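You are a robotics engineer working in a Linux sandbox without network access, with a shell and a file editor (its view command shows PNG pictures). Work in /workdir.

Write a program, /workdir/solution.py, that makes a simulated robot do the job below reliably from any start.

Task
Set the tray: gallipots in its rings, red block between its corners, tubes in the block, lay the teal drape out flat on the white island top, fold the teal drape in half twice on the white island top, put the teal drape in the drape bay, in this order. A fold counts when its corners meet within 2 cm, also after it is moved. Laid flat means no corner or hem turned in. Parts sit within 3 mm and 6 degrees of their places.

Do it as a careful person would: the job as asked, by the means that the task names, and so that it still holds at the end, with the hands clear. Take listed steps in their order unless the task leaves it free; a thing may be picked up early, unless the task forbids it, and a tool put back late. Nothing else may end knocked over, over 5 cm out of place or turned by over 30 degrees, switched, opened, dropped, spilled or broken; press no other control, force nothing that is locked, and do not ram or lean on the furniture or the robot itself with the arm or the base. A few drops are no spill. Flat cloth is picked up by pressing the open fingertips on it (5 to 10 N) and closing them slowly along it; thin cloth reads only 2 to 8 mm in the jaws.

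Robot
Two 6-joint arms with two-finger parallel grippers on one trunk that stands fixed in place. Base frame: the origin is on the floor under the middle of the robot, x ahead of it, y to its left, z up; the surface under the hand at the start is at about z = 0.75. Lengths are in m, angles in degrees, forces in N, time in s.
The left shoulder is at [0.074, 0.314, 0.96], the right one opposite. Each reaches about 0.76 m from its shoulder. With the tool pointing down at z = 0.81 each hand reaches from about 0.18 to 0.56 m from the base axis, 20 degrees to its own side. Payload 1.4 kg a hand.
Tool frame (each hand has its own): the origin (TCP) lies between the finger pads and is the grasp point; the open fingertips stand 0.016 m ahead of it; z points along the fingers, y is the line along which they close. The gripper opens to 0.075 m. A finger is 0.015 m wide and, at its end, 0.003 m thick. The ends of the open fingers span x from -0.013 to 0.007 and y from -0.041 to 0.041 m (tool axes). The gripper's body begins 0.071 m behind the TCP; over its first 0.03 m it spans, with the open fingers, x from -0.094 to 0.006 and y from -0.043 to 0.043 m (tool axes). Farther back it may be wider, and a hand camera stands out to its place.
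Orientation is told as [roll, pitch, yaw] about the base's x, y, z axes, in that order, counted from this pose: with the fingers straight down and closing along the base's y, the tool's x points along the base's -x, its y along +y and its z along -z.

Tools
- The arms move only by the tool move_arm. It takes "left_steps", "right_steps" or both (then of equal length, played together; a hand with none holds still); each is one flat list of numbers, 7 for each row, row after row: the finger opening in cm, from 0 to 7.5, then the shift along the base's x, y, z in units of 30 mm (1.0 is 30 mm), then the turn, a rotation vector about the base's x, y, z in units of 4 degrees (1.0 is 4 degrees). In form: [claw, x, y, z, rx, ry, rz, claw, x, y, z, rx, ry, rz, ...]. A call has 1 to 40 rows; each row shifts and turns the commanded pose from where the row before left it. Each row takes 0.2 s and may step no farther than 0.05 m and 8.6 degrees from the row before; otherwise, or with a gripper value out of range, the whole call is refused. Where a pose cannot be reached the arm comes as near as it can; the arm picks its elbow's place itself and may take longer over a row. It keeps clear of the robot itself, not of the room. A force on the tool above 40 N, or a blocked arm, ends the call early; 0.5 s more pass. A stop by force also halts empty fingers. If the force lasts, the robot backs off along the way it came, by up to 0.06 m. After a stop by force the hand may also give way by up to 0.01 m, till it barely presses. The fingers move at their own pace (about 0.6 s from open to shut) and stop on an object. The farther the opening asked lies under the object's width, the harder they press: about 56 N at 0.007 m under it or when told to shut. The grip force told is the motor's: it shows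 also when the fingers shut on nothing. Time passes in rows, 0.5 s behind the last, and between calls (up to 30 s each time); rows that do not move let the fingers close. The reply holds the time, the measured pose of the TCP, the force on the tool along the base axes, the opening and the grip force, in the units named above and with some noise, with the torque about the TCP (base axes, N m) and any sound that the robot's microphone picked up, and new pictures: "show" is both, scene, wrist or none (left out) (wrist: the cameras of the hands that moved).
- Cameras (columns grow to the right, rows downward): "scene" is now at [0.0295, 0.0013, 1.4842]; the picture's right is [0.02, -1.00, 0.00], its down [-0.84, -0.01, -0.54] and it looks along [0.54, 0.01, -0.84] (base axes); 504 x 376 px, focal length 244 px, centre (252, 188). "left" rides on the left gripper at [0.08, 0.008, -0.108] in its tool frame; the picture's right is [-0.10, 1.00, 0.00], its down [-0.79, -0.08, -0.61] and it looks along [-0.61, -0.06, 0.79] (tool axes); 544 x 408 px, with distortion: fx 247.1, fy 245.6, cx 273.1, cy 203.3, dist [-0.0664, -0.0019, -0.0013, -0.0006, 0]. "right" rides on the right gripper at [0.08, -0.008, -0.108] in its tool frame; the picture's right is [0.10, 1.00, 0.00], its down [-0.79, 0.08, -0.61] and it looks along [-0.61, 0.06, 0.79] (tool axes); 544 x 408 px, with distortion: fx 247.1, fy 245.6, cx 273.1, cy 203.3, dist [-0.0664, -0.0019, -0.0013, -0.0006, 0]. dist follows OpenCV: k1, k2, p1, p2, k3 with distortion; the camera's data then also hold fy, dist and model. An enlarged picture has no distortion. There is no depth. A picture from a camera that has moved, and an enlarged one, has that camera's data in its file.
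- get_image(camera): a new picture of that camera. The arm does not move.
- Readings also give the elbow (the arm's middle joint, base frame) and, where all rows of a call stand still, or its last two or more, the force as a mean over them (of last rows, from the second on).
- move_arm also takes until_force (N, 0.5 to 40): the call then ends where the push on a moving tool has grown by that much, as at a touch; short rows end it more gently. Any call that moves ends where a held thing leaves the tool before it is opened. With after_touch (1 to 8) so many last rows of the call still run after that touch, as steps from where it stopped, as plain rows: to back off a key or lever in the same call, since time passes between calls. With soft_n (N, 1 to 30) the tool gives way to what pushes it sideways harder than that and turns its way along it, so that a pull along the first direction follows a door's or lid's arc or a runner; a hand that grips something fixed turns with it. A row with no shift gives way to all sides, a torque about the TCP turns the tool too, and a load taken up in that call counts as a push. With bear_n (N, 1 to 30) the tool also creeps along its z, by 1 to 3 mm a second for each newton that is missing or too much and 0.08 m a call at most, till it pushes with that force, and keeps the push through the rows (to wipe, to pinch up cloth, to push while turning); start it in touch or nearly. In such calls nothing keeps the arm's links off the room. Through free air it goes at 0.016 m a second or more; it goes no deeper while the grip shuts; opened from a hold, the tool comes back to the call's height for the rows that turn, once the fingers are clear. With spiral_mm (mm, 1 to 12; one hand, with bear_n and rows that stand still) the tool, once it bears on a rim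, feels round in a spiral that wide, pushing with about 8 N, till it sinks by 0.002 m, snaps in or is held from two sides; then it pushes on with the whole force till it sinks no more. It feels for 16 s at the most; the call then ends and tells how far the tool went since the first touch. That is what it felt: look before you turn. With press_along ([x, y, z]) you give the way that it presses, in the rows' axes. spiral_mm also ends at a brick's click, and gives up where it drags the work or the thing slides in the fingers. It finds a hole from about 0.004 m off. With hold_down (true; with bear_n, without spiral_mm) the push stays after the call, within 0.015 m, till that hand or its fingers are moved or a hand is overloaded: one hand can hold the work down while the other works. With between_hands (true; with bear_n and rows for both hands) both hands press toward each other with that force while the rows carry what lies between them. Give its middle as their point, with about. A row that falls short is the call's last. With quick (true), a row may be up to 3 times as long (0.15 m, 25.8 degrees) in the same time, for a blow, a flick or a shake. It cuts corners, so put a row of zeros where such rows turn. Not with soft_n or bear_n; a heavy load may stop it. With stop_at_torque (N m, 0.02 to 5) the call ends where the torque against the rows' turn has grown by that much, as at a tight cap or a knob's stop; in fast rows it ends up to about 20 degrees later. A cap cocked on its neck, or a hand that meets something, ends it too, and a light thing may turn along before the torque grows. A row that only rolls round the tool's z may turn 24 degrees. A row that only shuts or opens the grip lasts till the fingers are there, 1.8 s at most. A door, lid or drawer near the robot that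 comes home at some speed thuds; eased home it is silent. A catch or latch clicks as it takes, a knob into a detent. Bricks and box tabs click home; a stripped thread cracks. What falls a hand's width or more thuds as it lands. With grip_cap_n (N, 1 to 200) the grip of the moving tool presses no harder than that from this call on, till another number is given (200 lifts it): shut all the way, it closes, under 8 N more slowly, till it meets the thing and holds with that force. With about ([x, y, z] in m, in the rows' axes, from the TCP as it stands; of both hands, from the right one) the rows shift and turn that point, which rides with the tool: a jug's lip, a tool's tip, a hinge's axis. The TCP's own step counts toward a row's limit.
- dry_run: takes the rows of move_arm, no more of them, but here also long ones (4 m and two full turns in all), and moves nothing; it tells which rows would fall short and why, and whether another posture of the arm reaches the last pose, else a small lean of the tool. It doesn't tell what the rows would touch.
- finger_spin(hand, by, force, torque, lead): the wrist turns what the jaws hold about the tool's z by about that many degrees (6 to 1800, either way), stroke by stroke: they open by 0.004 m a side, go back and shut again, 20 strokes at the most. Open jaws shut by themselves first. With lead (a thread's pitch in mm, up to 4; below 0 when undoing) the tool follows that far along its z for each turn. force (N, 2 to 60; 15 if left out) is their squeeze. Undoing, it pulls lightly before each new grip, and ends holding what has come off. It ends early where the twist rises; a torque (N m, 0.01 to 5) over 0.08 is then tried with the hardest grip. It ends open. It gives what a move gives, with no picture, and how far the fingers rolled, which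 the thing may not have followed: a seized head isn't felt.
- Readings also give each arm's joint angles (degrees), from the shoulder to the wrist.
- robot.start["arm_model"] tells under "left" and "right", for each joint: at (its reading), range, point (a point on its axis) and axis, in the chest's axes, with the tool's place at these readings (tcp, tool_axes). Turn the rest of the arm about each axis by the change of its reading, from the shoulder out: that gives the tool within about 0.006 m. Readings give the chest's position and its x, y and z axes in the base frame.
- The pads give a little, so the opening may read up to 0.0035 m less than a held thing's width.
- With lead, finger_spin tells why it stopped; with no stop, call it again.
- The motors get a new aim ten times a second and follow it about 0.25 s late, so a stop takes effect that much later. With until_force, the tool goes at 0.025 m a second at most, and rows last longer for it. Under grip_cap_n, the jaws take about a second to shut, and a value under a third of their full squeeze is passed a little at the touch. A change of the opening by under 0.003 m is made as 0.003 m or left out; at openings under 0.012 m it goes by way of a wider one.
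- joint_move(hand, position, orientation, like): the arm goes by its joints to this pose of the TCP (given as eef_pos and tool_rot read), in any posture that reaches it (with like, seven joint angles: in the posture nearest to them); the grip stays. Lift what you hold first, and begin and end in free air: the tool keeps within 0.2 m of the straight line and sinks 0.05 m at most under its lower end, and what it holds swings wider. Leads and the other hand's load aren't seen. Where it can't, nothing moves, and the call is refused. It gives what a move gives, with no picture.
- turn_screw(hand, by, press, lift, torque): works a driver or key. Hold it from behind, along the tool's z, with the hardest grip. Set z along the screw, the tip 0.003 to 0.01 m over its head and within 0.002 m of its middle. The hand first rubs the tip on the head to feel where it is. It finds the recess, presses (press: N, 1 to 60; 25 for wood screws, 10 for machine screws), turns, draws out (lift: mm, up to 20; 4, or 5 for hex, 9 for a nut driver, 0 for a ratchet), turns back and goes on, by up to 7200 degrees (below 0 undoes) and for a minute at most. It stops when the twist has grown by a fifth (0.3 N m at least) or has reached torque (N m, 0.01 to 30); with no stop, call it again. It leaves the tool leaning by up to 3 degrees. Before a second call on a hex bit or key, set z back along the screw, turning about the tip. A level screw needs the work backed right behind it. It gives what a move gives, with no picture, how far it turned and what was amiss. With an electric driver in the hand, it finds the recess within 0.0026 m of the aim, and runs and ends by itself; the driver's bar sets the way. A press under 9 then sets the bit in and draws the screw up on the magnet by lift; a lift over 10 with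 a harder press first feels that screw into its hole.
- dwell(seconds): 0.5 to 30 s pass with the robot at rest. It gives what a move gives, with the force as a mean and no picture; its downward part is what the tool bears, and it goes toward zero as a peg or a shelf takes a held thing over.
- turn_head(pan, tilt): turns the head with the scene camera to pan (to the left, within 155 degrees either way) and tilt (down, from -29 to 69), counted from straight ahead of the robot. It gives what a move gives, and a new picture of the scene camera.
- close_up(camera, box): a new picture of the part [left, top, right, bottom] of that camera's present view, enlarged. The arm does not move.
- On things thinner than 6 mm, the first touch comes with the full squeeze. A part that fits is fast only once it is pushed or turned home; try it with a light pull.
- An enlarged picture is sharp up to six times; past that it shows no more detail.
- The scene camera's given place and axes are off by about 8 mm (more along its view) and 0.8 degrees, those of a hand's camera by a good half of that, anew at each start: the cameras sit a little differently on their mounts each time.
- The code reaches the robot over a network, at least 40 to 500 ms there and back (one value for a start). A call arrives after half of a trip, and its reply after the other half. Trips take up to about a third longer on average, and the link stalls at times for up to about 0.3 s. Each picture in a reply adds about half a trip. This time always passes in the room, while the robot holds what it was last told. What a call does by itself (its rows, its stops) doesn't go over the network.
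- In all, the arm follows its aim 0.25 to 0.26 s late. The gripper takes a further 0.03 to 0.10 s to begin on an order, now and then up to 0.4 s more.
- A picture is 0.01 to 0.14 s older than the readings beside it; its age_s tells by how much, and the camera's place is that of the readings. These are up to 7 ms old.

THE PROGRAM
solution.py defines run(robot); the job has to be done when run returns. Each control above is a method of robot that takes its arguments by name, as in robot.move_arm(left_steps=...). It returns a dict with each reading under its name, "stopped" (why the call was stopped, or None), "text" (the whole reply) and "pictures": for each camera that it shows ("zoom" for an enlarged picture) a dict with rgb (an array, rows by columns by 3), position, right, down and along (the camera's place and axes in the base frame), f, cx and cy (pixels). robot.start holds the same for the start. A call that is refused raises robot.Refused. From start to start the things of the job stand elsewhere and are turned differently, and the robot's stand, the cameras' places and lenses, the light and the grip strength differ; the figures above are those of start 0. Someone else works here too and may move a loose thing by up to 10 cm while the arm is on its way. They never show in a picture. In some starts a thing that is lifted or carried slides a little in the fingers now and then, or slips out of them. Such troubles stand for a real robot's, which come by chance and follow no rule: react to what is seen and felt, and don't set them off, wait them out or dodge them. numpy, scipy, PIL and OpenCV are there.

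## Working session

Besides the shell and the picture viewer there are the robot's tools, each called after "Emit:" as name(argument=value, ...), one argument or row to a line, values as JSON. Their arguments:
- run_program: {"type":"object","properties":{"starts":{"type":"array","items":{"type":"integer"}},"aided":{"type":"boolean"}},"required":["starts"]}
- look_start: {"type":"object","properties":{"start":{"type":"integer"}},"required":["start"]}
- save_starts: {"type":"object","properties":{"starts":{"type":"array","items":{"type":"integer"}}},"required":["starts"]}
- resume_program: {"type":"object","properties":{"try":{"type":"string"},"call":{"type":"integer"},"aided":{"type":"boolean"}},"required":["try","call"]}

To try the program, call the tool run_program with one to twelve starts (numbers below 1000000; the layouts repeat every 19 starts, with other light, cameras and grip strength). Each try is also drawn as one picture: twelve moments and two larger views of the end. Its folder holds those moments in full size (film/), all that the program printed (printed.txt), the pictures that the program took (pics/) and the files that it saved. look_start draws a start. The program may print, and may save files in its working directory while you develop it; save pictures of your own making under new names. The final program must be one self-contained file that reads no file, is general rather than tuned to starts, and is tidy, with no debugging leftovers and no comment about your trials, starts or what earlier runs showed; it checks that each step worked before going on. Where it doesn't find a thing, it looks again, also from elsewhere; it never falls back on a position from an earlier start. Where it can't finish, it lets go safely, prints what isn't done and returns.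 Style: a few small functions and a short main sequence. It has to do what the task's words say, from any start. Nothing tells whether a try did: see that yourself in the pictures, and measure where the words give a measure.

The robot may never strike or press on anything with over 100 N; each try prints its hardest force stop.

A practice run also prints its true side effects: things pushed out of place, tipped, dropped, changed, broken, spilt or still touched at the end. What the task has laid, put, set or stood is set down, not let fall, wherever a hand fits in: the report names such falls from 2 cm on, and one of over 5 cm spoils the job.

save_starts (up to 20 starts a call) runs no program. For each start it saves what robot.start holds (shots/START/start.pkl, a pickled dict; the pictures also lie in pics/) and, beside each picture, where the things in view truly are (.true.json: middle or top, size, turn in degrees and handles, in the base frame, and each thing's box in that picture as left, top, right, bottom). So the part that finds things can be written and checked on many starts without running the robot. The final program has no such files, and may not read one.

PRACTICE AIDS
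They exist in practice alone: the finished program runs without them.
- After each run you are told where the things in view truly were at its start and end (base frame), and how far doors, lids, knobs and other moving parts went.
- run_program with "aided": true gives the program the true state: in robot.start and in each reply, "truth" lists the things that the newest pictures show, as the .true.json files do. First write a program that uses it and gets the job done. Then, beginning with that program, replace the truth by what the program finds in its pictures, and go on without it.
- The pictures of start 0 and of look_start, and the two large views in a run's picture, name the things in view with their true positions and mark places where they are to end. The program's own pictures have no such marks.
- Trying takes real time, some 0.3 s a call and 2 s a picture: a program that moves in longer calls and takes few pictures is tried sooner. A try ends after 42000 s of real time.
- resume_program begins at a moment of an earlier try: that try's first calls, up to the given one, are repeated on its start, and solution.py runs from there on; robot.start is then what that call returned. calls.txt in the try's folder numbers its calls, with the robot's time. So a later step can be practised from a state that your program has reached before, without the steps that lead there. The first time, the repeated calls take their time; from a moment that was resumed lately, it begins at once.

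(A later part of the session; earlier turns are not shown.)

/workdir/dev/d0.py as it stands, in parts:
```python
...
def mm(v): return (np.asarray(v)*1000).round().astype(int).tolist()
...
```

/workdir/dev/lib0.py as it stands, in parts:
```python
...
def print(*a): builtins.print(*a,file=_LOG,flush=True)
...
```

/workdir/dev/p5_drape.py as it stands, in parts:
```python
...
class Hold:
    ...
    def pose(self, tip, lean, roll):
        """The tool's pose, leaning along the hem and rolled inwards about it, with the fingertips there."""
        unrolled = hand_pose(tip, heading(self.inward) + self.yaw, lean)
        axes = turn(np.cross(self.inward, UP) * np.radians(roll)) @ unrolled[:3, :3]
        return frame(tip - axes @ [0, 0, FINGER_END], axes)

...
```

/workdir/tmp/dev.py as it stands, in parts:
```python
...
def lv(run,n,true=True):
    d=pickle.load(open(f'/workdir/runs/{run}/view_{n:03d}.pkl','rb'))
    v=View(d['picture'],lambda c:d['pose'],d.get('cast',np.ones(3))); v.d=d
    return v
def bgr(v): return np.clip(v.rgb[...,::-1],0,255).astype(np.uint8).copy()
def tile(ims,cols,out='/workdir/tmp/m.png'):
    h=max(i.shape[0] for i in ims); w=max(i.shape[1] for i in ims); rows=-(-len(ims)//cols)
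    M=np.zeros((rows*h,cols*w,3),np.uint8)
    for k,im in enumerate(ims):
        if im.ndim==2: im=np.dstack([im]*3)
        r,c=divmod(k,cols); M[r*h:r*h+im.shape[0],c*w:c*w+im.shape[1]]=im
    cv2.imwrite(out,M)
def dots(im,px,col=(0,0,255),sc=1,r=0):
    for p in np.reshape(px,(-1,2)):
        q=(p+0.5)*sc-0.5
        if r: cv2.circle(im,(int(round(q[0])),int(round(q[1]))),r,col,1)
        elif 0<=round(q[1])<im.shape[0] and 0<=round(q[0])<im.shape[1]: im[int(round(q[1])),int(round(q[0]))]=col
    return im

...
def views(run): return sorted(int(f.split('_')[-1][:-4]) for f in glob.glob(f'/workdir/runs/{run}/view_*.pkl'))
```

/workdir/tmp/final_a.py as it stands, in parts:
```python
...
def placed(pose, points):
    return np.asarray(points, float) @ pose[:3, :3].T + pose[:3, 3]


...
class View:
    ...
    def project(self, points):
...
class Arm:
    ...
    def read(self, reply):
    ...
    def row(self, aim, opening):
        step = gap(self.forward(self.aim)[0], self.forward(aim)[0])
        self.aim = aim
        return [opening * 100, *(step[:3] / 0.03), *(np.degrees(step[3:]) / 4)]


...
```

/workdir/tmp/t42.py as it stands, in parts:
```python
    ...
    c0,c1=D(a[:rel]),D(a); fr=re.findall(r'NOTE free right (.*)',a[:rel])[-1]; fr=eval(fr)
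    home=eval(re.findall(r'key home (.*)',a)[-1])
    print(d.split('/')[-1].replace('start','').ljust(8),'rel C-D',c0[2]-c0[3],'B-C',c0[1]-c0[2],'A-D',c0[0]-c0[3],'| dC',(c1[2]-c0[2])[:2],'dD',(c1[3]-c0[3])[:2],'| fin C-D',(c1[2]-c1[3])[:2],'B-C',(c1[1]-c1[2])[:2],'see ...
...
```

```bash
cd /workdir && cat dev/p3_parts.py
```

```text
# ---------------------------------------------------------------- seeing the parts

def darkness(view):
    return -np.log(np.max(colours(view), axis=0) + 30) / 2


def redness(view):
    red, green, _ = colours(view)
    return (red - green) / (red + green + 20)


def pinkness(view):
    tint = redness(view)
    red = grown(tint > 0.33, max(2, round(0.0012 * view.lens[0, 0] / 0.17)))
    return 3.5 * cv2.GaussianBlur(np.maximum(tint, 0) * ~red, (0, 0), 0.8)


class Part:
    """A kind of part. Its frame is in the middle of its foot; `shape` spans what stands out in `tint`."""

    def __init__(self, name, size, shape, tint, grip_at, sunk, foot=TOP):
        self.name, self.size, self.shape, self.tint = name, np.array(size), np.vstack(shape), tint
        self.grip_at, self.sunk, self.foot = grip_at, sunk, foot

    def balls(self, pose):
        """Balls that cover the part."""
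        spare = np.maximum(self.size - self.size[0], 0.008) / 2
        middles = [[0, y, self.size[2] / 2 + z] for y in spare[1] * np.linspace(-1, 1, 3)
                   for z in spare[2] * np.linspace(-1, 1, 4)]
        return np.c_[placed(pose, middles), np.full(len(middles), self.size[0] / 2)]


GALLIPOT = Part("gallipot", [0.042, 0.042, 0.03], circle(0.0199, 0.03), darkness, 0.027, MARK_HEIGHT)
BLOCK = Part("red block", [0.032, 0.06, 0.028],
             [[x, y, z] for x in (-0.0159, 0.0159) for y in (-0.0298, 0.0298) for z in (0, 0.028)],
             redness, 0.026, MARK_HEIGHT)
TUBE = Part("tube", [0.018, 0.018, 0.08], [circle(0.0068, 0.019), circle(0.0068, 0.0385)], pinkness, 0.075, 0.023, FLOOR)
HOLE = Part("hole", [0.018, 0.018, 0], circle(0.009, 0), darkness, 0, 0)
HOLES = np.array([[0, -0.016, 0.005], [0, 0.016, 0.005]])


def hull_sides(pixels):
    """The corners of the convex hull of some pixels, with each side's run and outward normal."""
    corners = pixels[cv2.convexHull(pixels.astype(np.float32), returnPoints=False)[:, 0]]
    runs = np.roll(corners, -1, axis=0) - corners
    return corners, runs, unit(runs[:, ::-1] * [1, -1] + 1e-9)


def edges_round(view, tint, pixels, reach, skip, thin):
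    """The clearest edges or thin lines, so many pixels in or out from a hull, that lie against something light.

    Sides between two corners that are marked in `skip` are left out.
    """
    corners, runs, normals = hull_sides(pixels)
    skip = np.isin(corners[:, 0], pixels[skip, 0])
    ends = np.r_[0, np.cumsum(np.linalg.norm(runs, axis=1) * ~(skip & np.roll(skip, -1)))]
    places = np.interp(np.linspace(0, ends[-1], 120, endpoint=False), ends, np.arange(len(ends)))
    side, steps = places.astype(int), np.arange(-reach - 2, reach + 2.1, 0.5)
    lines = (corners[side] + runs[side] * (places % 1)[:, None])[:, None] + normals[side][:, None] * steps[:, None]
    profile = sample(tint, lines)
    if thin:
        profile = cv2.blur(profile, (1, 3)) - 0.9 * cv2.blur(profile, (17, 3))
    fall = profile[:, :-6] - profile[:, 6:]
    best, top = fall.argmax(1), fall.max(1)
    weight = np.maximum(fall - 0.6 * top[:, None], 0) * (np.abs(np.arange(fall.shape[1]) - best[:, None]) < 5)
    edges = np.einsum("ij,ijk->ik", weight, lines[:, 3:-3]) / (weight.sum(1, keepdims=True) + 1e-9)
    beyond = sample(view.rgb[..., 0], (edges + 2 * normals[side])[None])[0]
    return edges[(top > 0.07) & (best % (fall.shape[1] - 1) > 0) & (beyond > 50) & view.shows(edges)]


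def fit_part(views, part, pose, doubts, footless=False):
    """The part's pose near a guess that is doubtful by so much along and about its axes; or None."""
    shape, doubts, change = part.shape, np.array(doubts), np.zeros(6)
    skip = footless & (shape[:, 2] < shape[:, 2].max())
    tints = {view: part.tint(view) for view in views}
    pixel = {view: np.linalg.norm(placed(pose, shape.mean(0)) - view.origin) / view.lens[0, 0] for view in views}

    def moved(change):
        return pose @ frame(UP * part.grip_at + change[:3], turn(change[3:])) @ frame(-UP * part.grip_at)

    def misses(view, change):
        corners, _, normals = hull_sides(view.project(placed(moved(change), shape)))
        return (edges[view] @ normals.T - (corners * normals).sum(1)).max(1) * pixel[view]

    def costs(change):
        return np.concatenate([scale * np.arctan(misses(view, change) / scale) / (pixel[view] + 0.0005)
                               for view in views] + [change / doubts])
    for reach in (0.008, 0.004, 0.002, 0.0012):
        edges = {view: edges_round(view, tints[view], view.project(placed(moved(change), shape)),
                                   reach / pixel[view], skip, part is GALLIPOT) for view in views}
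        if min(map(len, edges.values())) < 30:
            return None
        scale = max(reach / 3, *pixel.values())
        change = least_squares(costs, change, x_scale=doubts, max_nfev=15).x
    spare = [np.sum(np.abs(misses(view, change)) < max(0.0004, pixel[view])) - 40 - 15000 * pixel[view] for view in views]
    log(quality(spare))
    return moved(change) if min(spare) > 0 else None


def rim_votes(view, grid):
    """How well a gallipot's rim, with something dark inside, shows round each point of a millimetre grid."""
    blur = max(0.5, 0.0004 * view.lens[0, 0] / np.linalg.norm(view.origin - grid[0, 0]))
    red, _, blue = (view.sample(colour, grid) for colour in colours(view, blur))
    shade, votes, dark = np.log(red + 20), [], []
    slope = cv2.Sobel(shade, -1, 0, 1) + 1j * cv2.Sobel(shade, -1, 1, 0)
    edges = slope ** 2 / (np.abs(slope) ** 2 + 0.25) * ~grown(np.abs(blue - red) > 0.3 * (blue + red + 20), 2)
    for way in circle(1, 0, 32)[:, :2]:
        inner, rim, outer = (-np.round(way * radius).astype(int) for radius in (16, 20, 25))
        votes.append(cv2.GaussianBlur(np.roll((edges / complex(*way) ** 2).real, rim, (0, 1)), (0, 0), 1.2))
        dark.append(np.clip((np.roll(shade, outer, (0, 1)) - np.roll(shade, inner, (0, 1))) / 0.3, -1, 1))
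    return (np.mean(votes, 0) - np.std(votes, 0) / 2 + np.mean(dark, 0) / 15) * view.shows(view.project(grid))


def rim_guesses(view, low, high, depths=(0,)):
    """Where gallipots stand between two corners of a level patch, or so much nearer; the clearest first."""
    grid = grid_of(*map(np.arange, low[:2], high[:2], [0.001] * 2), FLOOR + GALLIPOT.size[2])
    sight, found, poses = unit(view.origin - grid.mean((0, 1))), [], []
    for depth in depths:
        votes = rim_votes(view, grid + sight * depth)
        peaks = (votes >= cv2.dilate(votes, np.ones((31, 31)))) & (votes > 0.13)
        found += zip(-votes[peaks], (grid[peaks] + sight * depth - UP * GALLIPOT.size[2]).tolist())
    for _, point in sorted(found):
        poses += [frame(point)] * all(apart(pose[:3, 3], point) > 0.035 for pose in poses)
    return poses


def patch_guesses(view, part):
    """Where patches of the part's tint and of about its size show."""
    for blob in blobs(part.tint(view) > 0.25, 12):
        points = view.on_level(pixels_of(blob), part.foot + part.shape[:, 2].mean())
        middle, sides, angle = cv2.minAreaRect(flat_points(points))
        if 0.5 < min(sides) / np.ptp(part.shape[:, 0]) < 2.5:
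            yaw = wrapped(angle + 90 * (sides[0] > sides[1]), 180) if part is BLOCK else 0
            yield frame(level(middle, part.foot), turn(UP * np.radians(yaw)))


def find_parts(view, part, low, high, height_doubt=0.0003, known=()):
    """The poses of all parts of a kind that stand between two corners of a level patch."""
    if part is GALLIPOT:
        guesses, tilt = rim_guesses(view, low - 0.03, high + 0.03, (-0.01, 0, 0.01)), 0.04
    else:
        guesses, tilt = patch_guesses(view, part), 1e-3
    doubts = [0.01, 0.01, height_doubt, tilt, tilt, 0.3 if part is BLOCK else 1e-3]
    poses = (fit_part([view], part, guess, doubts) for guess in (*known, *guesses)
             if np.all((low[:2] < guess[:2, 3]) & (guess[:2, 3] < high[:2])))
    return [pose for pose in poses if pose is not None]


def survey_parts(rig, tray):
    """The poses of the parts on and beside the tray, kind by kind, as the head sees them."""
    low, high = tray[:3, 3] - [0.13, 0.15, 0], tray[:3, 3] + [0.48, 0.3, 0]
    view = rig.zoom([low, high, level([low[0], high[1]], TOP + 0.06), level([high[0], low[1]], TOP)])
    return {GALLIPOT: rim_guesses(view, low, high)[:len(RINGS)],
            BLOCK: find_parts(view, BLOCK, low, high), TUBE: find_parts(view, TUBE, low, high)}


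def sight_hole(view, tray, hole):
    """The tray's frame, shifted across the line of sight so that this hole lies where it shows."""
    for part, place, doubt in ((BLOCK, CORNERS, 0.004), (HOLE, hole + UP * TUBE.sunk, 0.0007)):
        seen = fit_part([view], part, tray @ frame(place), [doubt] * 3 + [0.001, 0.001, 0.02], True)
        if seen is not None:
            sight = unit(seen[:3, 3] - view.origin)
            tray = shifted(tray, np.cross(sight, np.cross(seen[:3, 3] - placed(tray, place), sight)))
    return tray


# ---------------------------------------------------------------- setting the parts

PLACES = [(GALLIPOT, RINGS[1]), (GALLIPOT, RINGS[0]), (BLOCK, CORNERS),
          (TUBE, CORNERS + HOLES[0]), (TUBE, CORNERS + HOLES[1])]
ASIDE = np.array([0.06, 0.2, TOP - FLOOR])
FINGER = [[-0.002, 0.012], [-0.008, 0], [0.003, 0], [-0.02, -0.02], [-0.006, -0.02], [0.008, -0.02],
          [-0.038, -0.045], [-0.02, -0.045], [0, -0.045], [0.018, -0.045]]


def rim_balls(tray):
    rim = np.vstack([np.linspace(a, b, 24) for a, b in zip(TRAY_RIM, np.roll(TRAY_RIM, 1, axis=0))])
    return np.c_[placed(tray, rim) - UP * 0.006, np.full(len(rim), 0.01)]


def finger_balls(hand, opening):
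    points = [[x, side * (opening / 2 + 0.001), z] for x, z in FINGER for side in (-1, 1)]
    return np.c_[placed(hand, points), np.full(len(points), 0.005)]


def backed(hand, distance):
    return shifted(hand, unit(UP - hand[:3, 2]) * distance)


def easiest(arm, options):
    """The first of some lists of poses that the arm takes at ease, else the least awkward one."""
    best = (np.inf, None)
    for poses in options:
        strain = max(arm.strain(pose) for pose in poses)
        if strain == 0:
            return poses
        best = min(best, (strain, poses), key=lambda found: found[0])
    if best[1] is None:
        raise Failed(f"a place is out of the {arm.side} arm's reach")
    return best[1]


def choose_part(rig, tray, step):
    """Where the part for this step stands; all else on the table becomes an obstacle."""
    part, place = PLACES[step]
    for _ in head_views(rig):
        found = survey_parts(rig, tray)
        log('NOTE survey', [len(x) for x in found.values()])
        done = [kind.balls(tray @ frame(spot)) for kind, spot in PLACES[:step]]
        loose = [pose for pose in found[part]
                 if all(kind is not part or apart(pose[:3, 3], placed(tray, spot)) > 0.02
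                        for kind, spot in PLACES[:step])]
        chosen = nearest(loose, placed(tray, place))
        if chosen is not None:
            others = [kind.balls(pose) for kind in found for pose in found[kind]
                      if apart(pose[:3, 3], chosen[:3, 3]) > 0.02]
            rig.left.obstacles = np.vstack([rim_balls(tray), *done, *others])
            return chosen
    raise Failed(f"no {part.name} was found standing free")


def opening_for(part, pose, hand):
    return min(OPEN, part.size[np.abs(hand[:3, 1] @ pose[:3, :2]).argmax()] + 0.02)


def choose_grasp(arm, part, pose):
    """The handiest pose of the hand round a part that leaves the fingers room."""
    point = placed(pose, UP * part.grip_at)
    yaws = arm.bearing(point) + np.array([0, -25, 25, -50, 50, -75, 75])
    if part is BLOCK:
        yaws = wrapped(heading(pose[:3, 0]), 180) + np.array(V('across', [0, -90, 90]))
    hands = (hand_pose(point, yaw, lean) for yaw in yaws for lean in np.arange(0, 51, 2.5 if part is BLOCK else 5))
    free = (hand for hand in hands
            if ball_gap(finger_balls(hand, opening_for(part, pose, hand)), arm.obstacles) > -0.005 * (part is BLOCK))
    return easiest(arm, ([hand, shifted(hand, UP * 0.04), backed(hand, 0.09)] for hand in free))[0]


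def check_held(arm, part):
    if np.abs(arm.width - part.size[:2]).min() > 0.005:
        raise Slipped(f"the {part.name} is not in the fingers")


def take(rig, arm, part, pose):
    """Closes in on a part, looking at it again and again, and lifts it; returns its pose in the hand."""
    hand = choose_grasp(arm, part, pose)
    arm.opening = opening_for(part, pose, hand)
    rig.travel({arm: backed(hand, 0.09)})
    for back in (0.035, 0, None):
        view = rig.zoom(around(placed(pose, part.shape.mean(0)), 0.05), arm)
        foot, doubt = pose[:3, 3], 0.03 if back else 0.012
        seen = nearest(find_parts(view, part, foot - doubt, foot + doubt, 0.01, [] if back else [pose]), foot)
        log('NOTE see', part.name, view.n, QUALITY, None if seen is None else (seen[:3, 3] * 1000).round(1))
        if seen is None:
            raise Slipped(f"the {part.name} is not where it was seen")
        yaw = wrapped(heading(seen[:3, 0]), 180) if part is BLOCK else heading(hand[:3, 1]) - 90
        pose, twist = upright(seen[:3, 3], yaw), np.radians(wrapped(yaw - heading(hand[:3, 1]), 90))
        hand = frame(placed(seen, UP * part.grip_at), turn(UP * twist) @ hand[:3, :3])
        if back is not None:
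            if rig.move({arm: [backed(hand, back)]}, speed=0.06):
                raise Slipped(f"the hand met something on its way to the {part.name}")
            rig.settle({arm: backed(hand, back)}, 0.002, 2)
    held = np.linalg.inv(arm.pose) @ pose
    held[1, 3] = 0
    rig.grip([arm], 0, grip_cap_n=20)
    log('NOTE width', arm.width, 'lean', np.degrees(np.arccos(-hand[2, 2])).round(), 'J3', np.degrees(arm.angles[2]).round())
    check_held(arm, part)
    rig.move({arm: [shifted(hand, UP * (0.042 if part is TUBE else 0.03))]}, speed=0.05)
    check_held(arm, part)
    return held


def bring(rig, arm, part, held, tray, place):
    """Carries the part over its place, no higher than need be; returns how it is to be turned on the tray."""
    spins = {GALLIPOT: (0, -25, -50, -90), BLOCK: (0, 180), TUBE: (-50, -70, -90)}[part]
    hand = np.linalg.inv(held)
    end, = easiest(arm, ([tray @ upright(place, spin) @ hand] for spin in spins))
    start = arm.pose
    for height in TOP + np.array([0.03, 0.05, 0.07, 0.1]):
        way = np.linspace(level((start @ held)[:3, 3], height), level(placed(tray, place), height), 40)
        below = apart(way[:, None], arm.obstacles[:, :3]).min(0) < part.size[1] / 2 + arm.obstacles[:, 3] + 0.008
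        if np.max(arm.obstacles[below, 2:].sum(1), initial=0) < height - 0.004:
            break
    over = shifted(end, UP * max(height - (end @ held)[2, 3], part.sunk + (0.03 if part is TUBE else 0.02)))
    rig.move({arm: [backed(start, max(0, height - (start @ held)[2, 3])), over]}, speed=0.12)
    check_held(arm, part)
    return heading((np.linalg.inv(tray) @ end @ held)[:3, 0])


def set_aside(rig, arm, part, held, tray):
    """Sets a part down beside the tray, where it can be taken anew by its ends and with an upright hand."""
    spin = bring(rig, arm, part, held, tray, ASIDE)
    rig.move({arm: [tray @ upright(ASIDE, spin) @ np.linalg.inv(held)]}, speed=0.04)
    raise Slipped(f"the {part.name} was held too awkwardly for its place")


def watch(rig, part, pose, tray, goal, doubts, footless):
    """The poses of a part, or None, and of the tray, as the left hand sees them; both hands look at a tube."""
    points, views = np.vstack([around(placed(at, UP * 0.02), 0.055) for at in (pose, tray @ goal)]), []
    for arm in rig.arms if part is TUBE else [rig.left]:
        view = rig.zoom(points, arm)
        if part is TUBE:
            seen = sight_hole(view, tray, goal[:3, 3])
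        else:
            whole = rig.look(arm)
            marks = sight_marks(whole, tray, 0.01)
            seen = whole.pose @ np.linalg.inv(marks[0]) if marks else tray
        log('NOTE place', view.n, (gap(tray @ goal, seen @ goal) * 1000).round(1)[:3])
        tray = seen if arm is rig.left else tray
        view.pose = tray @ np.linalg.inv(seen) @ view.pose
        views.append(view)
    seen = fit_part(views, part, pose, doubts, footless)
    if seen is None and part is TUBE:
        seen = fit_part(views[1:], part, pose, doubts, footless)
    log('NOTE part', QUALITY, None if seen is None else (gap(pose, seen) * ([1000] * 3 + [57.3] * 3)).round(1))
    log(check(part, tray, pose if seen is None else seen))
    return seen, tray


def levers_of(arm, point):
    """How a point that rides with the hand moves as base, shoulder and elbow turn."""
    joints, axes, _ = arm.chain(arm.angles + arm.offsets)
    return np.cross(axes, point - joints)[:3].T


def line_up(rig, arm, foot, mouth, play):
    """Sets base and elbow so that the shoulder alone takes a point in the hand to a mouth just below it.

    Slow joints go in jerks, so this is done by trial; returns the number of trials. A blocked hand backs off.
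    """
    way = np.sign(arm.way[:3])
    for count in range(80):
        point = placed(arm.pose, foot)
        levers, above = levers_of(arm, point), point[2] - mouth[2]
        short = np.linalg.solve(levers, mouth - point)
        aside = np.linalg.norm(levers - np.outer(levers[:, 1], levers[2] / levers[2, 1]), axis=0)
        step = np.clip(short * 0.7, -0.006, 0.006) * (np.abs(short) * aside > play)
        step[1] = (np.sign(0.011 - above) + np.sign(0.002 - above)) * 0.0006 / levers[2, 1]
        log('creep', (1000 * (point - mouth)).round(1), (short * aside * 1000).round(1), np.degrees(arm.aim - arm.angles).round(2))
        if not (step.any() or way.any()) or arm.width < 0.005:
            break
        if np.abs(arm.aim - arm.angles)[:3].max() > 0.033:
            rig.move({arm: [shifted(arm.pose, UP * 0.012)]}, speed=0.05, learn=False)
            break
        rig.play({arm: [arm.aim + np.r_[step + (np.sign(step) - way) * FRICTION[:3] / 2, 0, 0, 0]]})
        way, arm.way = np.sign(step), np.zeros(6)
    log('NOTE creep', count, (1000 * (point - mouth)).round(1))
    return count


def sink(rig, arm, foot, ends):
    """Takes a point in the hand through these places with the wrist at rest; returns how far it fell short."""
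    point, aim, aims = placed(arm.pose, foot), arm.aim, []
    levers = levers_of(arm, point)
    for run in np.diff([point, *ends], axis=0):
        count = 1 + int(np.linalg.norm(run) / 0.004)
        step = np.r_[np.linalg.solve(levers, run) / count, 0, 0, 0]
        way = np.sign(step) * (np.abs(step) > 0.002)
        aim, arm.way = aim + (way - arm.way) * FRICTION / 2, way
        aims += [aim + step * (index + 1) for index in range(count)]
        aim = aims[-1]
    rig.play({arm: aims})
    log('NOTE sink', (1000 * (placed(arm.pose, foot) - ends[-1])).round(1))
    return (placed(arm.pose, foot) - ends[-1])[2]


def put(rig, arm, part, held, tray, goal):
    """Lowers the held part into its place, looking at both on the way; begins anew if it catches on the rim."""
    doubts = [0.004, 0.002, 0.004, 0.02, 0.05, 0.02]
    for _ in range(8):
        for looks in range(6):
            seen, tray = watch(rig, part, arm.pose @ held, tray, goal, doubts, part is TUBE)
            held = held if seen is None else np.linalg.inv(arm.pose) @ seen
            mouth, foot = placed(tray @ goal, UP * part.sunk), held[:3, 3]
            arc = levers_of(arm, mouth)[:, 1] / levers_of(arm, mouth)[2, 1]
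            if not looks:
                over, lean = upright(mouth, heading((tray @ goal)[:3, 0])), toward(arm.bearing(mouth) - 90) * 0.055
                rig.move({arm: [shifted(over, arc * 0.013, lean * (part is TUBE)) @ np.linalg.inv(held)]}, speed=0.05)
            trials = line_up(rig, arm, foot, mouth, 0.0004 + 0.0001 * looks if part is TUBE and looks else 0.001)
            check_held(arm, part)
            if looks and (not trials or part is not TUBE):
                break
        point, depth = placed(arm.pose, foot), min(part.sunk, 0.008)
        if sink(rig, arm, foot, [point - arc * (point[2] - mouth[2] + 0.0015), mouth - UP * depth]) < depth / 2:
            sink(rig, arm, foot, [mouth - UP * (part.sunk - 0.001)])
            return tray
        rig.move({arm: [shifted(arm.pose, UP * 0.022)]}, speed=0.05, learn=False)
    raise Failed(f"the {part.name} does not go into its place")


def stands_in_hole(rig, arm, tray, goal):
    """Whether this hand sees a tube's tint straight over the hole."""
    view = rig.zoom(around(placed(tray @ goal, UP * 0.02), 0.055), arm)
    axis = placed(sight_hole(view, tray, goal[:3, 3]) @ goal, [np.outer(np.linspace(0.028, 0.036, 5), UP)])
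    log('NOTE sits tube', np.median(view.sample(pinkness(view), axis)))
    return np.median(view.sample(pinkness(view), axis)) > 0.18


def sits(rig, arm, part, tray, goal):
    """Lets go of the part, and tells whether it stands in its place; one that leans on the rim is nudged in."""
    hand, top = arm.pose, frame(UP * part.size[2])
    for _ in range(4):
        rig.grip([arm], min(0.072, part.size[1] * 1.3))
        rig.move({arm: [shifted(hand, UP * 0.035)]}, speed=0.05, learn=False)
        if part is TUBE:
            return all(stands_in_hole(rig, eye, tray, goal) for eye in rig.arms)
        pose, tray = watch(rig, part, tray @ goal, tray, goal, [0.004, 0.004, 0.0002, 0.1, 0.1, 0.1], True)
        off = np.ones(6) if pose is None else gap(tray @ goal @ top, pose @ top)
        log('NOTE sits', (off * ([1000] * 3 + [57.3] * 3)).round(1))
        if np.linalg.norm(off[:2]) < 0.002 and np.linalg.norm(off[3:]) < 0.085:
            return True
        if np.linalg.norm(off[:2]) > 0.008:
            break
        log('NOTE key nudge')
        rig.move({arm: [hand]}, speed=0.05, learn=False)
        rig.grip([arm], 0)
        rig.move({arm: [shifted(arm.pose, unit(level(off, 0)) * 0.004)]}, speed=0.02, learn=False)
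    return False


def withdraw(rig, arm):
    """Opens the fingers and takes the hand up and back to its resting place."""
    if arm.opening == 0:
        rig.grip([arm], min(OPEN, arm.width + 0.014))
    rise = max(0, TOP + 0.125 - arm.point[2])
    pose = backed(arm.pose, rise)
    if not arm.solve(pose, arm.angles)[1]:
        pose = shifted(arm.pose, unit(UP - toward(arm.bearing(arm.point))) * rise)
    rig.move({arm: [pose]}, speed=0.12)
    rig.travel({arm: rest_pose(arm)})


def set_part(rig, tray, step):
    part, place = PLACES[step]
    arm = rig.left
    for _ in range(6):
        try:
            pose = choose_part(rig, tray, step)
            if part is TUBE:
                rig.travel({rig.right: hand_pose(placed(tray, place) + UP * 0.16 - toward(50) * 0.19, 50, 17)})
            held = take(rig, arm, part, pose)
            if part is BLOCK and not (held[1, 1] > 0.7 and arm.reaches(tray @ frame(place) @ np.linalg.inv(held))):
                set_aside(rig, arm, part, held, tray)
            goal = upright(place, bring(rig, arm, part, held, tray, place))
            seated = sits(rig, arm, part, put(rig, arm, part, held, tray, goal), goal)
        except Slipped:
            log('NOTE key SLIPPED', sys.exc_info()[1])
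            seated = False
        for hand in rig.arms if part is TUBE else [arm]:
            withdraw(rig, hand)
        if seated:
            return
    raise Failed(f"a {part.name} would not sit in its place")


def set_tray(rig, tray):
    for step in range(len(PLACES)):
        set_part(rig, tray, step)
        log(stage(rig, tray, f'part{step}'))
    parts = [part.balls(tray @ frame(place)) for part, place in PLACES]
    for arm in rig.arms:
        arm.obstacles = np.vstack([rim_balls(tray), *parts]) + [0, 0, 0, 0.003]
    rig.grip([rig.left], OPEN, grip_cap_n=200)
```

```bash
cd /workdir && cat dev/p6_main.py; python3 tmp/x2.py 157; ls runs | tail -15
```

```text
# ---------------------------------------------------------------- the job

def set_down(rig):
    holding = [arm for arm in rig.arms if arm.opening == 0 and arm.width > EMPTY]
    if holding:
        ends = {arm: [shifted(arm.pose, UP * min(0, TOP + 0.028 - arm.point[2]))] for arm in holding}
        rig.move(ends, 0.06, until_force=15)
        rig.grip(holding, min(OPEN, holding[0].width + 0.04), 2)


def clear_hands(rig):
    """Sets down whatever the hands hold, and takes them clear."""
    for step in (lambda: set_down(rig), lambda: withdraw(rig, rig.right), lambda: withdraw(rig, rig.left)):
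        try:
            step()
        except (Failed, rig.robot.Refused):
            for arm in rig.arms:
                arm.aim = arm.angles


JOB = [("set the tray", set_tray),
       ("lay the drape out flat", lay_flat),
       ("fold the drape in half", fold_once),
       ("turn it for the second fold", turn_strip),
       ("fold it in half again", fold_again),
       ("put the drape in its bay", stow)]


def attempt(rig, tray, step):
    """Takes a step, and begins it anew with clear hands if something gets away."""
    for _ in range(2):
        try:
            return step(rig, tray)
        except Slipped:
            log('NOTE key RETRY', sys.exc_info()[1])
            clear_hands(rig)
    return step(rig, tray)


def run(robot):
    rig, to_do = Rig(robot), list(JOB)
    try:
        tray = get_bearings(rig)
        while to_do:
            attempt(rig, tray, to_do[0][1])
            log(stage(rig, tray, to_do[0][1].__name__))
            del to_do[0]
    except (Failed, robot.Refused) as trouble:
        log(failed())
        clear_hands(rig)
        print(f"Stopped because {trouble}. Not done: {', '.join(name for name, _ in to_do)}.")
            mx  resx   sly   slx    tz   old   m_x   m_y  resy  lean Llean   way   sp0  span  skew reach  near   far    eD BCtip   BCD  BCDx   BCz   rel   Dmv    Dy   ADy   BCy  BC0y    zn    zf    zl    zr    zw
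157_186     12    28    10    -1    17     0     0    11   -16    24    37    -3   135   133    -6    36   194   194    -2    -9    16   -18    22    -5     0   -11    -1     0     3   210   202   165   176    -6
157_173     18    33    12     1    20     0    -8   -11   -18    24    42    -3   120   129   -15    36   188   199     1   -20   -12   -30    20    -2     0    17    -7    -5    -7   212   179   192   182    -1
157_191      7    28    16    -1    19     0     1     1   -35    36    24    -5   118   142   -11    36   190   197   -20   -15     1   -19    23     1     0    24     3    -0    -7   204   195   190   173     4
157_194     11    29    20     2    23     0    -1    -4   -22    42    30    -0   119   120   -24    36   186   201    11   -38    -9   -19     4     4    -1    26    -2    -5   -10   216   192   185   176    12
157_157     25    28    20     3    22     0   -18    -5   -12    36    48    -1   105   100   -20    56   205   199    12   -28   -10   -34     8     8     5    43    -3   -15   -15   215   202   167   185    19
157_168     13    32    21    -1    18     0     7     8   -26    42    24    -7   110   122   -19    36   188   197   -17   -16     1   -18    14     4     0    23    -5    -3   -11   213   200   185   168     4
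157_188      9    25    24     1    19     0    -2    -1   -22    42    24    -4   129   132   -12    36   187   202     5   -30    -4   -24    13    -1     0    14    -7     1   -10   214   190   189   176    -4
157_164     32    28    24    -0    20     0     4    25     6    42    24    -4   153   128   -21    36   193   202    20   -12    27   -16    20    -2     1    15    -2     7    -2   212   197   181   172     5
157_182     15    23    24     2    20     0    -3    -1   -19    42    24    -2   114   125   -11    36   194   201     7   -25     0   -20    15    -5     0    14    -8     9    -2   212   189   182   184    -4
157_187     16    30    27     1    19     0     6    13   -22    48    30    -3   145   109   -20    36   187   196   -21    -9     5   -17    22     6     0    20    -4    -1   -10   213   201   163   170     4
mean      15.8  28.3  19.9   0.6  19.7   0.0  -1.5   3.5 -18.6  37.9  30.8  -3.3 124.7 123.9 -15.8  38.0 191.3 198.9  -0.4 -20.3   1.4 -21.5  15.9   0.8   0.5  18.6  -3.5  -1.0  -7.1 212.1 194.7 179.9 176.2   3.2
std        7.2   2.8   5.3   1.3   1.8   0.0   6.9  10.1  10.1   7.7   8.3   1.8  14.8  11.7   5.3   6.0   5.6   2.7  13.6   9.4  11.5   5.7   6.0   4.3   1.5  12.8   3.1   6.5   5.1   3.1   7.0  10.2   5.5   7.4
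corr      0.22 -0.37  1.00  0.45  0.24   nan  0.27  0.34  0.14  0.95 -0.48 -0.02  0.23 -0.45 -0.49  0.03 -0.06  0.47  0.04 -0.13  0.12  0.28 -0.22  0.39  0.06  0.38 -0.30  0.28 -0.40  0.34  0.21 -0.12 -0.27  0.19
156_start193
156_start194
156_start195
157_start157
157_start164
157_start168
157_start173
157_start181
157_start182
157_start186
157_start187
157_start188
157_start191
157_start193
157_start194
```

```bash
cd /workdir && for s in 157 164 168 173 182; do echo == $s; grep -E "NOTE (mark|key home|key reach|key traced|key gather|key missed|key RETRY|key [pshcb] |free)" runs/157_start$s/printed.txt | tail -32 | cut -c1-220; done
```

```text
== 157
== 164
== 168
== 173
== 182
```

```bash
cd /workdir && cat tmp/x2.py; cat tmp/x3.py; cat tmp/x6.py; cat tmp/x7.py
```

```text
exec(open('/workdir/tmp/dev.py').read())
import re,warnings; warnings.simplefilter('ignore')
def log(*a): pass
X=[]; N=[]
tr=lambda v:np.array(v.d['truth']['teal drape'][0]['own_corners'])[:,:3]
for d in sorted(sum((glob.glob(f'/workdir/runs/{r}*') for r in sys.argv[1:]),[])):
    run=d.split('/')[-1]; T=open(d+'/log.txt').read()
    if 'PEEKR' not in T or 'NOTE fold_again' not in T or 'DRAPE' not in T or run=='138_start110': continue
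    r=lv(run,int(re.findall(r'PEEKR (\d+)',T)[-1])); tool=r.d['arms'][1]; tip=placed(tool,[0,0,.016]); way=unit(level(tool[:3,1],0)); way*=np.sign(way[0]); al=np.cross(UP,way); M=np.c_[way,al,UP]*1000
    F=np.array(eval(re.findall(r'DRAPE (\[\[.*?\]\])',T[:T.index('NOTE fold_again')])[-1]))/1000; p=teal_outline(r); p=p[apart(p,tip+way*.029-al*.023)<.06]
    e=p[(p@(al-0.5*way)).argmin()]; c=tr(r); lt=r.d['arms'][0]; ltip=placed(lt,[0,0,.016])
    i=T.rindex('NOTE key gather l',0,T.index('NOTE fold_again')); s=[k for k in views(run) if k<int(re.findall(r'#(\d+)',T[:i])[-1])][::-1]; s=next(k for k in s if not lv(run,k).d['side']); sv=lv(run,s); c0=tr(sv)
    sc=four_corners(teal_outline(sv)); sl=side_lengths(sc)*1000
    m=(F[1:3].mean(0)-F[[0,3]].mean(0))@M; res=m-(tip-e)@M
    rr=re.findall(r'key reach (\[.*\])',T); rr=eval(rr[-1]) if rr else [36,np.nan,np.nan]
    w=[int(x) for x in re.findall(r'PEEKW (\d+)',T)]; wv=lv(run,w[-1]); sp0=apart(*[placed(a,[0,0,.016]) for a in wv.d['arms']])*1000
    mx=max(np.linalg.norm(F[i]-F[j]) for i in range(4) for j in range(i))*1000
    z=lv(run,int(re.findall(r'PEEK (\d+)',T[:T.index('NOTE fold_again')])[-1])); zc=four_corners(teal_outline(z)); zl=side_lengths(zc)*1000
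    cam=r.pose[:3,3]; ray=(e-cam)@M; x=dict(mx=mx,resx=res[0],sly=ray[1]/-ray[2]*10,slx=ray[0]/-ray[2]*10,tz=tip[2]*1000-750,old=int(run[:3])<141,m_x=m[0],m_y=m[1],resy=res[1],lean=np.degrees(np.arcsin(tool[:3,2]@al)),Llean=-np.degrees(np.arcsin(lt[:3,2]@al)),way=heading(way),sp0=sp0,span=apart(ltip,tip)*1000,skew=(ltip-tip)@way*1000,reach=rr[0],near=sl[0],far=sl[2],eD=((e-c[3])@M)[1],BCtip=((c[1:3].mean(0)-tip)@M)[1],BCD=((c[1:3].mean(0)-c[3])@M)[1],BCDx=((c[1:3].mean(0)-c[3])@M)[0],BCz=(c[1:3].mean(0)-tip)[2]*1000,rel=((F[1:3]-c[1:3]).mean(0)@M)[1],Dmv=((F[3]-c[3])@M)[1],Dy=((c[3]-c0[3])@M)[1],ADy=((F[0]-F[3])@M)[1],BCy=((F[1]-F[2])@M)[1],BC0y=((c0[1]-c0[2])@M)[1],zn=zl[0],zf=zl[2],zl=zl[3],zr=zl[1],zw=heading(zc[3]-zc[0])-heading(way))
    X.append(list(x.values())); N.append(run.replace('start',''))
X=np.array(X,float); pickle.dump((N,list(x),X),open('/workdir/tmp/x2.pkl','wb'))
print(' '*8+''.join(f'{k:>6}' for k in x))
for i in np.argsort(X[:,2]): print(f'{N[i]:8}'+''.join(f'{v:6.0f}' for v in X[i]))
print('mean    '+''.join(f'{v:6.1f}' for v in X.mean(0))); print('std     '+''.join(f'{v:6.1f}' for v in X.std(0))); print('corr    '+''.join(f'{v:6.2f}' for v in np.corrcoef(X.T)[2]))
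exec(open('/workdir/tmp/dev.py').read())
import re
def log(*a): pass
ims=[]
def crop(v,p,half,size=320):
    q=v.project(p[None])[0]; r=np.linalg.norm(v.project((p+v.pose[:3,0]*half)[None])[0]-q); s=size/2/r
    A=np.array([[s,0,size/2-s*q[0]],[0,s,size/2-s*q[1]]]); return cv2.warpAffine(bgr(v),A,(size,size),flags=cv2.INTER_CUBIC),lambda P:v.project(np.atleast_2d(P))@A[:,:2].T+A[:,2]
for a in sys.argv[1:]:
    run=a.replace('_','_start'); T=open(f'/workdir/runs/{run}/log.txt').read()
    g=[int(x) for x in re.findall(r'PEEKG (\d+)',T)]; n=lambda k:int(re.findall(rf'PEEK{k} (\d+)',T)[-1])
    for k in ([g[0],g[-1]] if g else [n('M')]*2)+[n('M'),n('R'),n('Z')]:
        v=lv(run,k); tool=(v if k!=n('Z') else lv(run,n('R'))).d['arms'][1]; tip=placed(tool,[0,0,.016]); im,pr=crop(v,tip,0.06)
        c=np.array(v.d['truth']['teal drape'][0]['own_corners'])[:,:3]
        for p,col in zip(c,[(0,0,255),(0,255,255),(255,0,255),(255,0,0)]): dots(im,pr(p),col,r=3)
        dots(im,pr(tip),(255,255,255),r=2)
        cv2.putText(im,f'{a}#{k}',(3,12),0,0.42,(0,0,255)); ims.append(im)
tile(ims,5)
exec(open('/workdir/tmp/dev.py').read())
import re
def log(*a): pass
ims=[]
for a in sys.argv[1:]:
    run=a.replace('_','_start'); T=open(f'/workdir/runs/{run}/log.txt').read()
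    g=[int(x) for x in re.findall(r'PEEKG (\d+)',T)]
    for k in g[1:4]:
        v=lv(run,k); im=cv2.resize(bgr(v),(300,225),interpolation=cv2.INTER_AREA)
        cv2.putText(im,f'{a}#{k}',(3,12),0,0.42,(0,0,255)); ims.append(im)
tile(ims,6)
exec(open('/workdir/tmp/dev.py').read())
import re
def log(*a): pass
ims=[]
for d in sorted(sum((glob.glob(f'/workdir/runs/{r}*') for r in sys.argv[1:]),[])):
    run=d.split('/')[-1]; T=open(d+'/log.txt').read()
    if 'PEEKZ' not in T: continue
    n=int(re.findall(r'PEEKZ (\d+)',T)[-1]); ks=[k for k in views(run) if k>n]; v=lv(run,ks[1]); c=four_corners(teal_outline(v)).mean(0)
    g=np.stack(np.meshgrid(np.linspace(.14,-.14,280),np.linspace(.14,-.14,280),indexing='ij'),-1); P=np.concatenate([g,np.zeros((280,280,1))],-1)+c
    q=v.project(P.reshape(-1,3)).reshape(280,280,2).astype(np.float32); im=cv2.remap(bgr(v),q[...,0],q[...,1],cv2.INTER_LINEAR); im=np.clip(im*(150/np.median(im[100:180,100:180,1])),0,255).astype(np.uint8)
    mx=re.findall(r'NOTE fold_again .* max (\d+)',T)
    cv2.putText(im,run.replace('start','')+' '+''.join(mx),(3,12),0,0.42,(0,0,255)); ims.append(im)
tile(ims,6)
```

```bash
cd /workdir && for s in 157 164 168 173; do echo == $s; grep -E "NOTE (mark|key home|key reach|key traced|key gather|key missed|key RETRY|key [pshcb] |fold_again)" runs/157_start$s/log.txt | tail -32 | cut -c1-200; done; python3 tmp/x3.py 157_157 157_164 157_168 157_187
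```

```text
== 157
NOTE key gather l 0.0026 lean 30 [ 8. 16.]
NOTE key traced r 0.0026
NOTE key traced l 0.0023
NOTE key reach [56, 205, 105]
NOTE mark [467, -276]
NOTE mark [467, -277]
NOTE key home [13, 12] bias -18
NOTE key home [6, -14] bias -18
NOTE key home [18, 6] bias -18
NOTE key home [19, 8] bias -18
NOTE fold_again [[9, -3, 5], [-13, -14, 4], [-14, 1, 6]] max 24
NOTE key p [[9, -3, 5], [-13, -14, 4], [-14, 1, 6]] max 24
NOTE key s [[8, -4, 2], [-14, -14, 3], [-14, -4, 6]] max 24
NOTE key gather l 0.003 lean 36 [15. 17.]
NOTE key h [[9, -3, 2], [-13, -13, 3], [-14, -3, 6]] max 24
NOTE key c [[8, -3, 2], [-15, -8, 3], [-14, 1, 5]] max 23
NOTE key b [[7, -3, 2], [-15, -8, 3], [-14, 1, 5]] max 22
== 164
NOTE key gather l 0.0032 lean 30 [11. 14.]
NOTE key traced r 0.0022
NOTE key traced l 0.0026
NOTE key reach [36, 193, 153]
NOTE mark [465, -286]
NOTE mark [465, -286]
NOTE mark [465, -286]
NOTE key home [4, 12] bias -18
NOTE key home [0, 3] bias -18
NOTE fold_again [[1, -2, 15], [9, 27, 3], [3, 20, 6]] max 32
NOTE key p [[1, -2, 15], [9, 27, 3], [3, 20, 6]] max 32
NOTE key s [[1, -2, 15], [9, 26, 3], [3, 20, 6]] max 31
NOTE key gather l 0.0034 lean 36 [15. 18.]
NOTE key h [[1, -4, 13], [9, 26, 3], [-1, 16, 6]] max 32
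NOTE key c [[2, -3, 8], [11, 27, 3], [-3, 18, 6]] max 31
NOTE key b [[2, -3, 8], [10, 27, 3], [-3, 18, 6]] max 31
== 168
NOTE key gather l 0.0022 lean 30 [ 8. 12.]
NOTE key traced r 0.0026
NOTE key traced l 0.0022
NOTE key reach [36, 188, 110]
NOTE mark [465, -272]
NOTE mark [466, -265]
NOTE key home [-5, -1] bias -4
NOTE key home [-3, 0] bias -4
NOTE fold_again [[6, -6, 2], [12, 3, 2], [9, 6, 6]] max 13
NOTE key p [[6, -6, 2], [12, 3, 2], [9, 6, 6]] max 13
NOTE key s [[7, -6, 2], [13, 3, 2], [10, 6, 6]] max 13
NOTE key gather l 0.0034 lean 36 [14. 14.]
NOTE key h [[8, -5, 2], [15, 3, 2], [11, 6, 6]] max 15
NOTE key c [[9, -1, 1], [19, 6, 1], [12, 7, 5]] max 19
NOTE key b [[9, -1, 1], [19, 6, 1], [12, 7, 5]] max 19
== 173
NOTE key gather l 0.0029 lean 30 [ 9. 12.]
NOTE key traced r 0.0026
NOTE key traced l 0.0022
NOTE key reach [36, 188, 120]
NOTE mark [461, -307]
NOTE mark [461, -308]
NOTE key home [7, -4] bias -18
NOTE key home [-1, -12] bias -18
NOTE key home [14, 0] bias -18
NOTE key home [15, 1] bias -18
NOTE fold_again [[4, -7, 2], [-6, -17, 0], [-8, -12, 6]] max 18
NOTE key p [[4, -7, 2], [-6, -17, 0], [-8, -12, 6]] max 18
NOTE key s [[4, -7, 2], [-6, -18, 0], [-8, -12, 6]] max 18
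NOTE key gather l 0.0035 lean 36 [14. 14.]
NOTE key h [[4, -7, 2], [-7, -18, 0], [-11, -13, 6]] max 19
NOTE key c [[3, -4, 2], [-7, -14, 0], [-13, -8, 6]] max 16
NOTE key b [[3, -3, 2], [-7, -13, 0], [-13, -8, 6]] max 17
```

View /workdir/tmp/m.png

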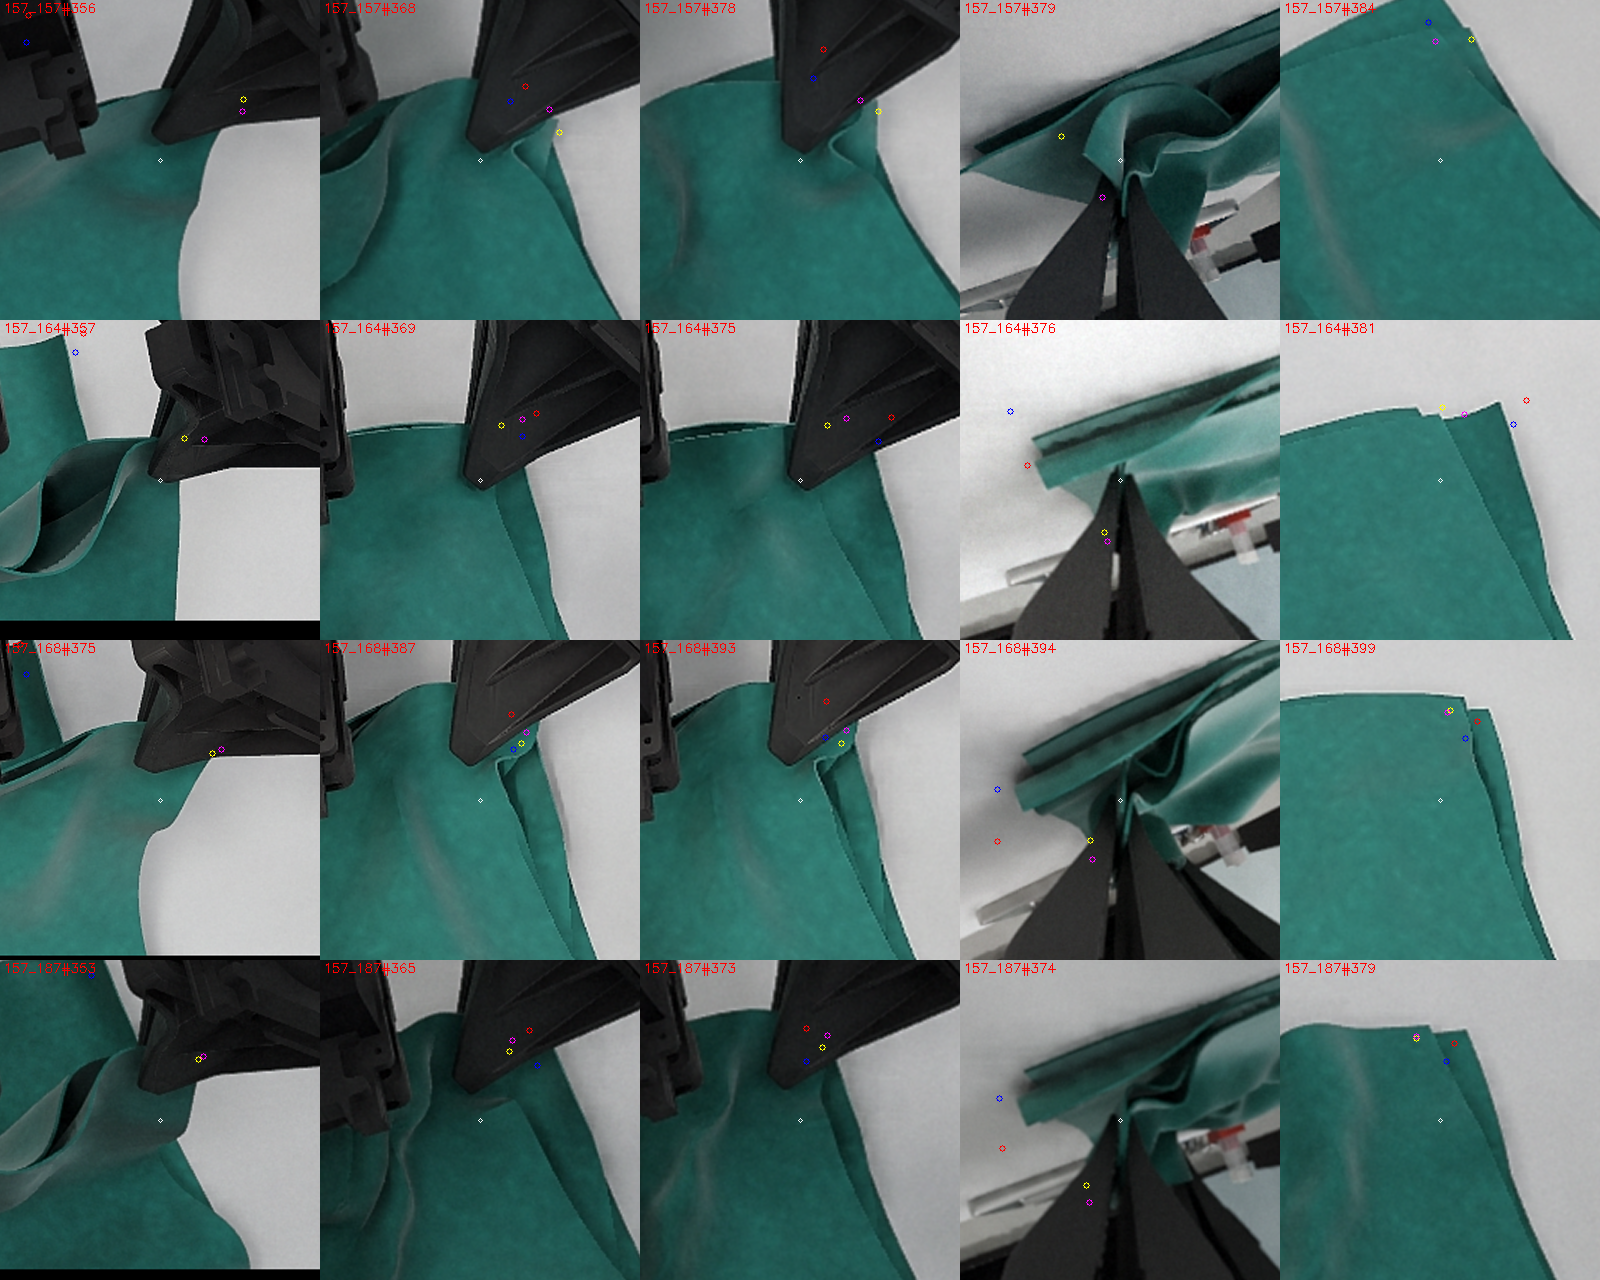

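```bash
cd /workdir && cat > tmp/z1.py <<'EOF'
exec(open('/workdir/tmp/dev.py').read())
import re
def log(*a): pass
ims=[]
def crop(v,p,half,size=300):
    q=v.project(p[None])[0]; r=np.linalg.norm(v.project((p+v.pose[:3,0]*half)[None])[0]-q); s=size/2/r
    A=np.array([[s,0,size/2-s*q[0]],[0,s,size/2-s*q[1]]]); return cv2.warpAffine(bgr(v),A,(size,size),flags=cv2.INTER_CUBIC),lambda P:v.project(np.atleast_2d(P))@A[:,:2].T+A[:,2]
for a in sys.argv[1:]:
    run=a.replace('_','_start'); T=open(f'/workdir/runs/{run}/log.txt').read()
    g=[int(x) for x in re.findall(r'PEEKG (\d+)',T)]; n=lambda k:int(re.findall(rf'PEEK{k} (\d+)',T)[-1])
    print(a, re.findall(r'key home (.*)',T)); row=[]
    for k in views(run):
        if g[-2]<k<=n('R'):
            v=lv(run,k); tip=placed(v.d['arms'][1],[0,0,.016]); lt=placed(v.d['arms'][0],[0,0,.016]); c=np.array(v.d['truth']['teal drape'][0]['own_corners'])[:,:3]
            print(' ',k,v.d['side'],'R',mm(tip),'L',mm(lt),'lean',round(np.degrees(np.arcsin(v.d['arms'][1][1,2]))),'ABCD',[mm(p) for p in c])
            if v.d['side']=='right':
                im,pr=crop(v,tip,0.07)
                for p,col in zip(c,[(0,0,255),(0,255,255),(255,0,255),(255,0,0)]): dots(im,pr(p),col,r=3)
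                cv2.putText(im,f'{a}#{k}',(3,12),0,0.42,(0,0,255)); row.append(im)
    ims+=(row+[row[0]*0]*5)[:5]
tile(ims,5)
EOF
python3 tmp/z1.py 157_157 157_173 157_164 157_194
```

```text
157_157 ['[13, 12] bias -18', '[6, -14] bias -18', '[18, 6] bias -18', '[19, 8] bias -18']Traceback (most recent call last):
  File "/workdir/tmp/z1.py", line 15, in <module>
    print(' ',k,v.d['side'],'R',mm(tip),'L',mm(lt),'lean',round(np.degrees(np.arcsin(v.d['arms'][1][1,2]))),'ABCD',[mm(p) for p in c])
                                ^^
NameError: name 'mm' is not defined
```

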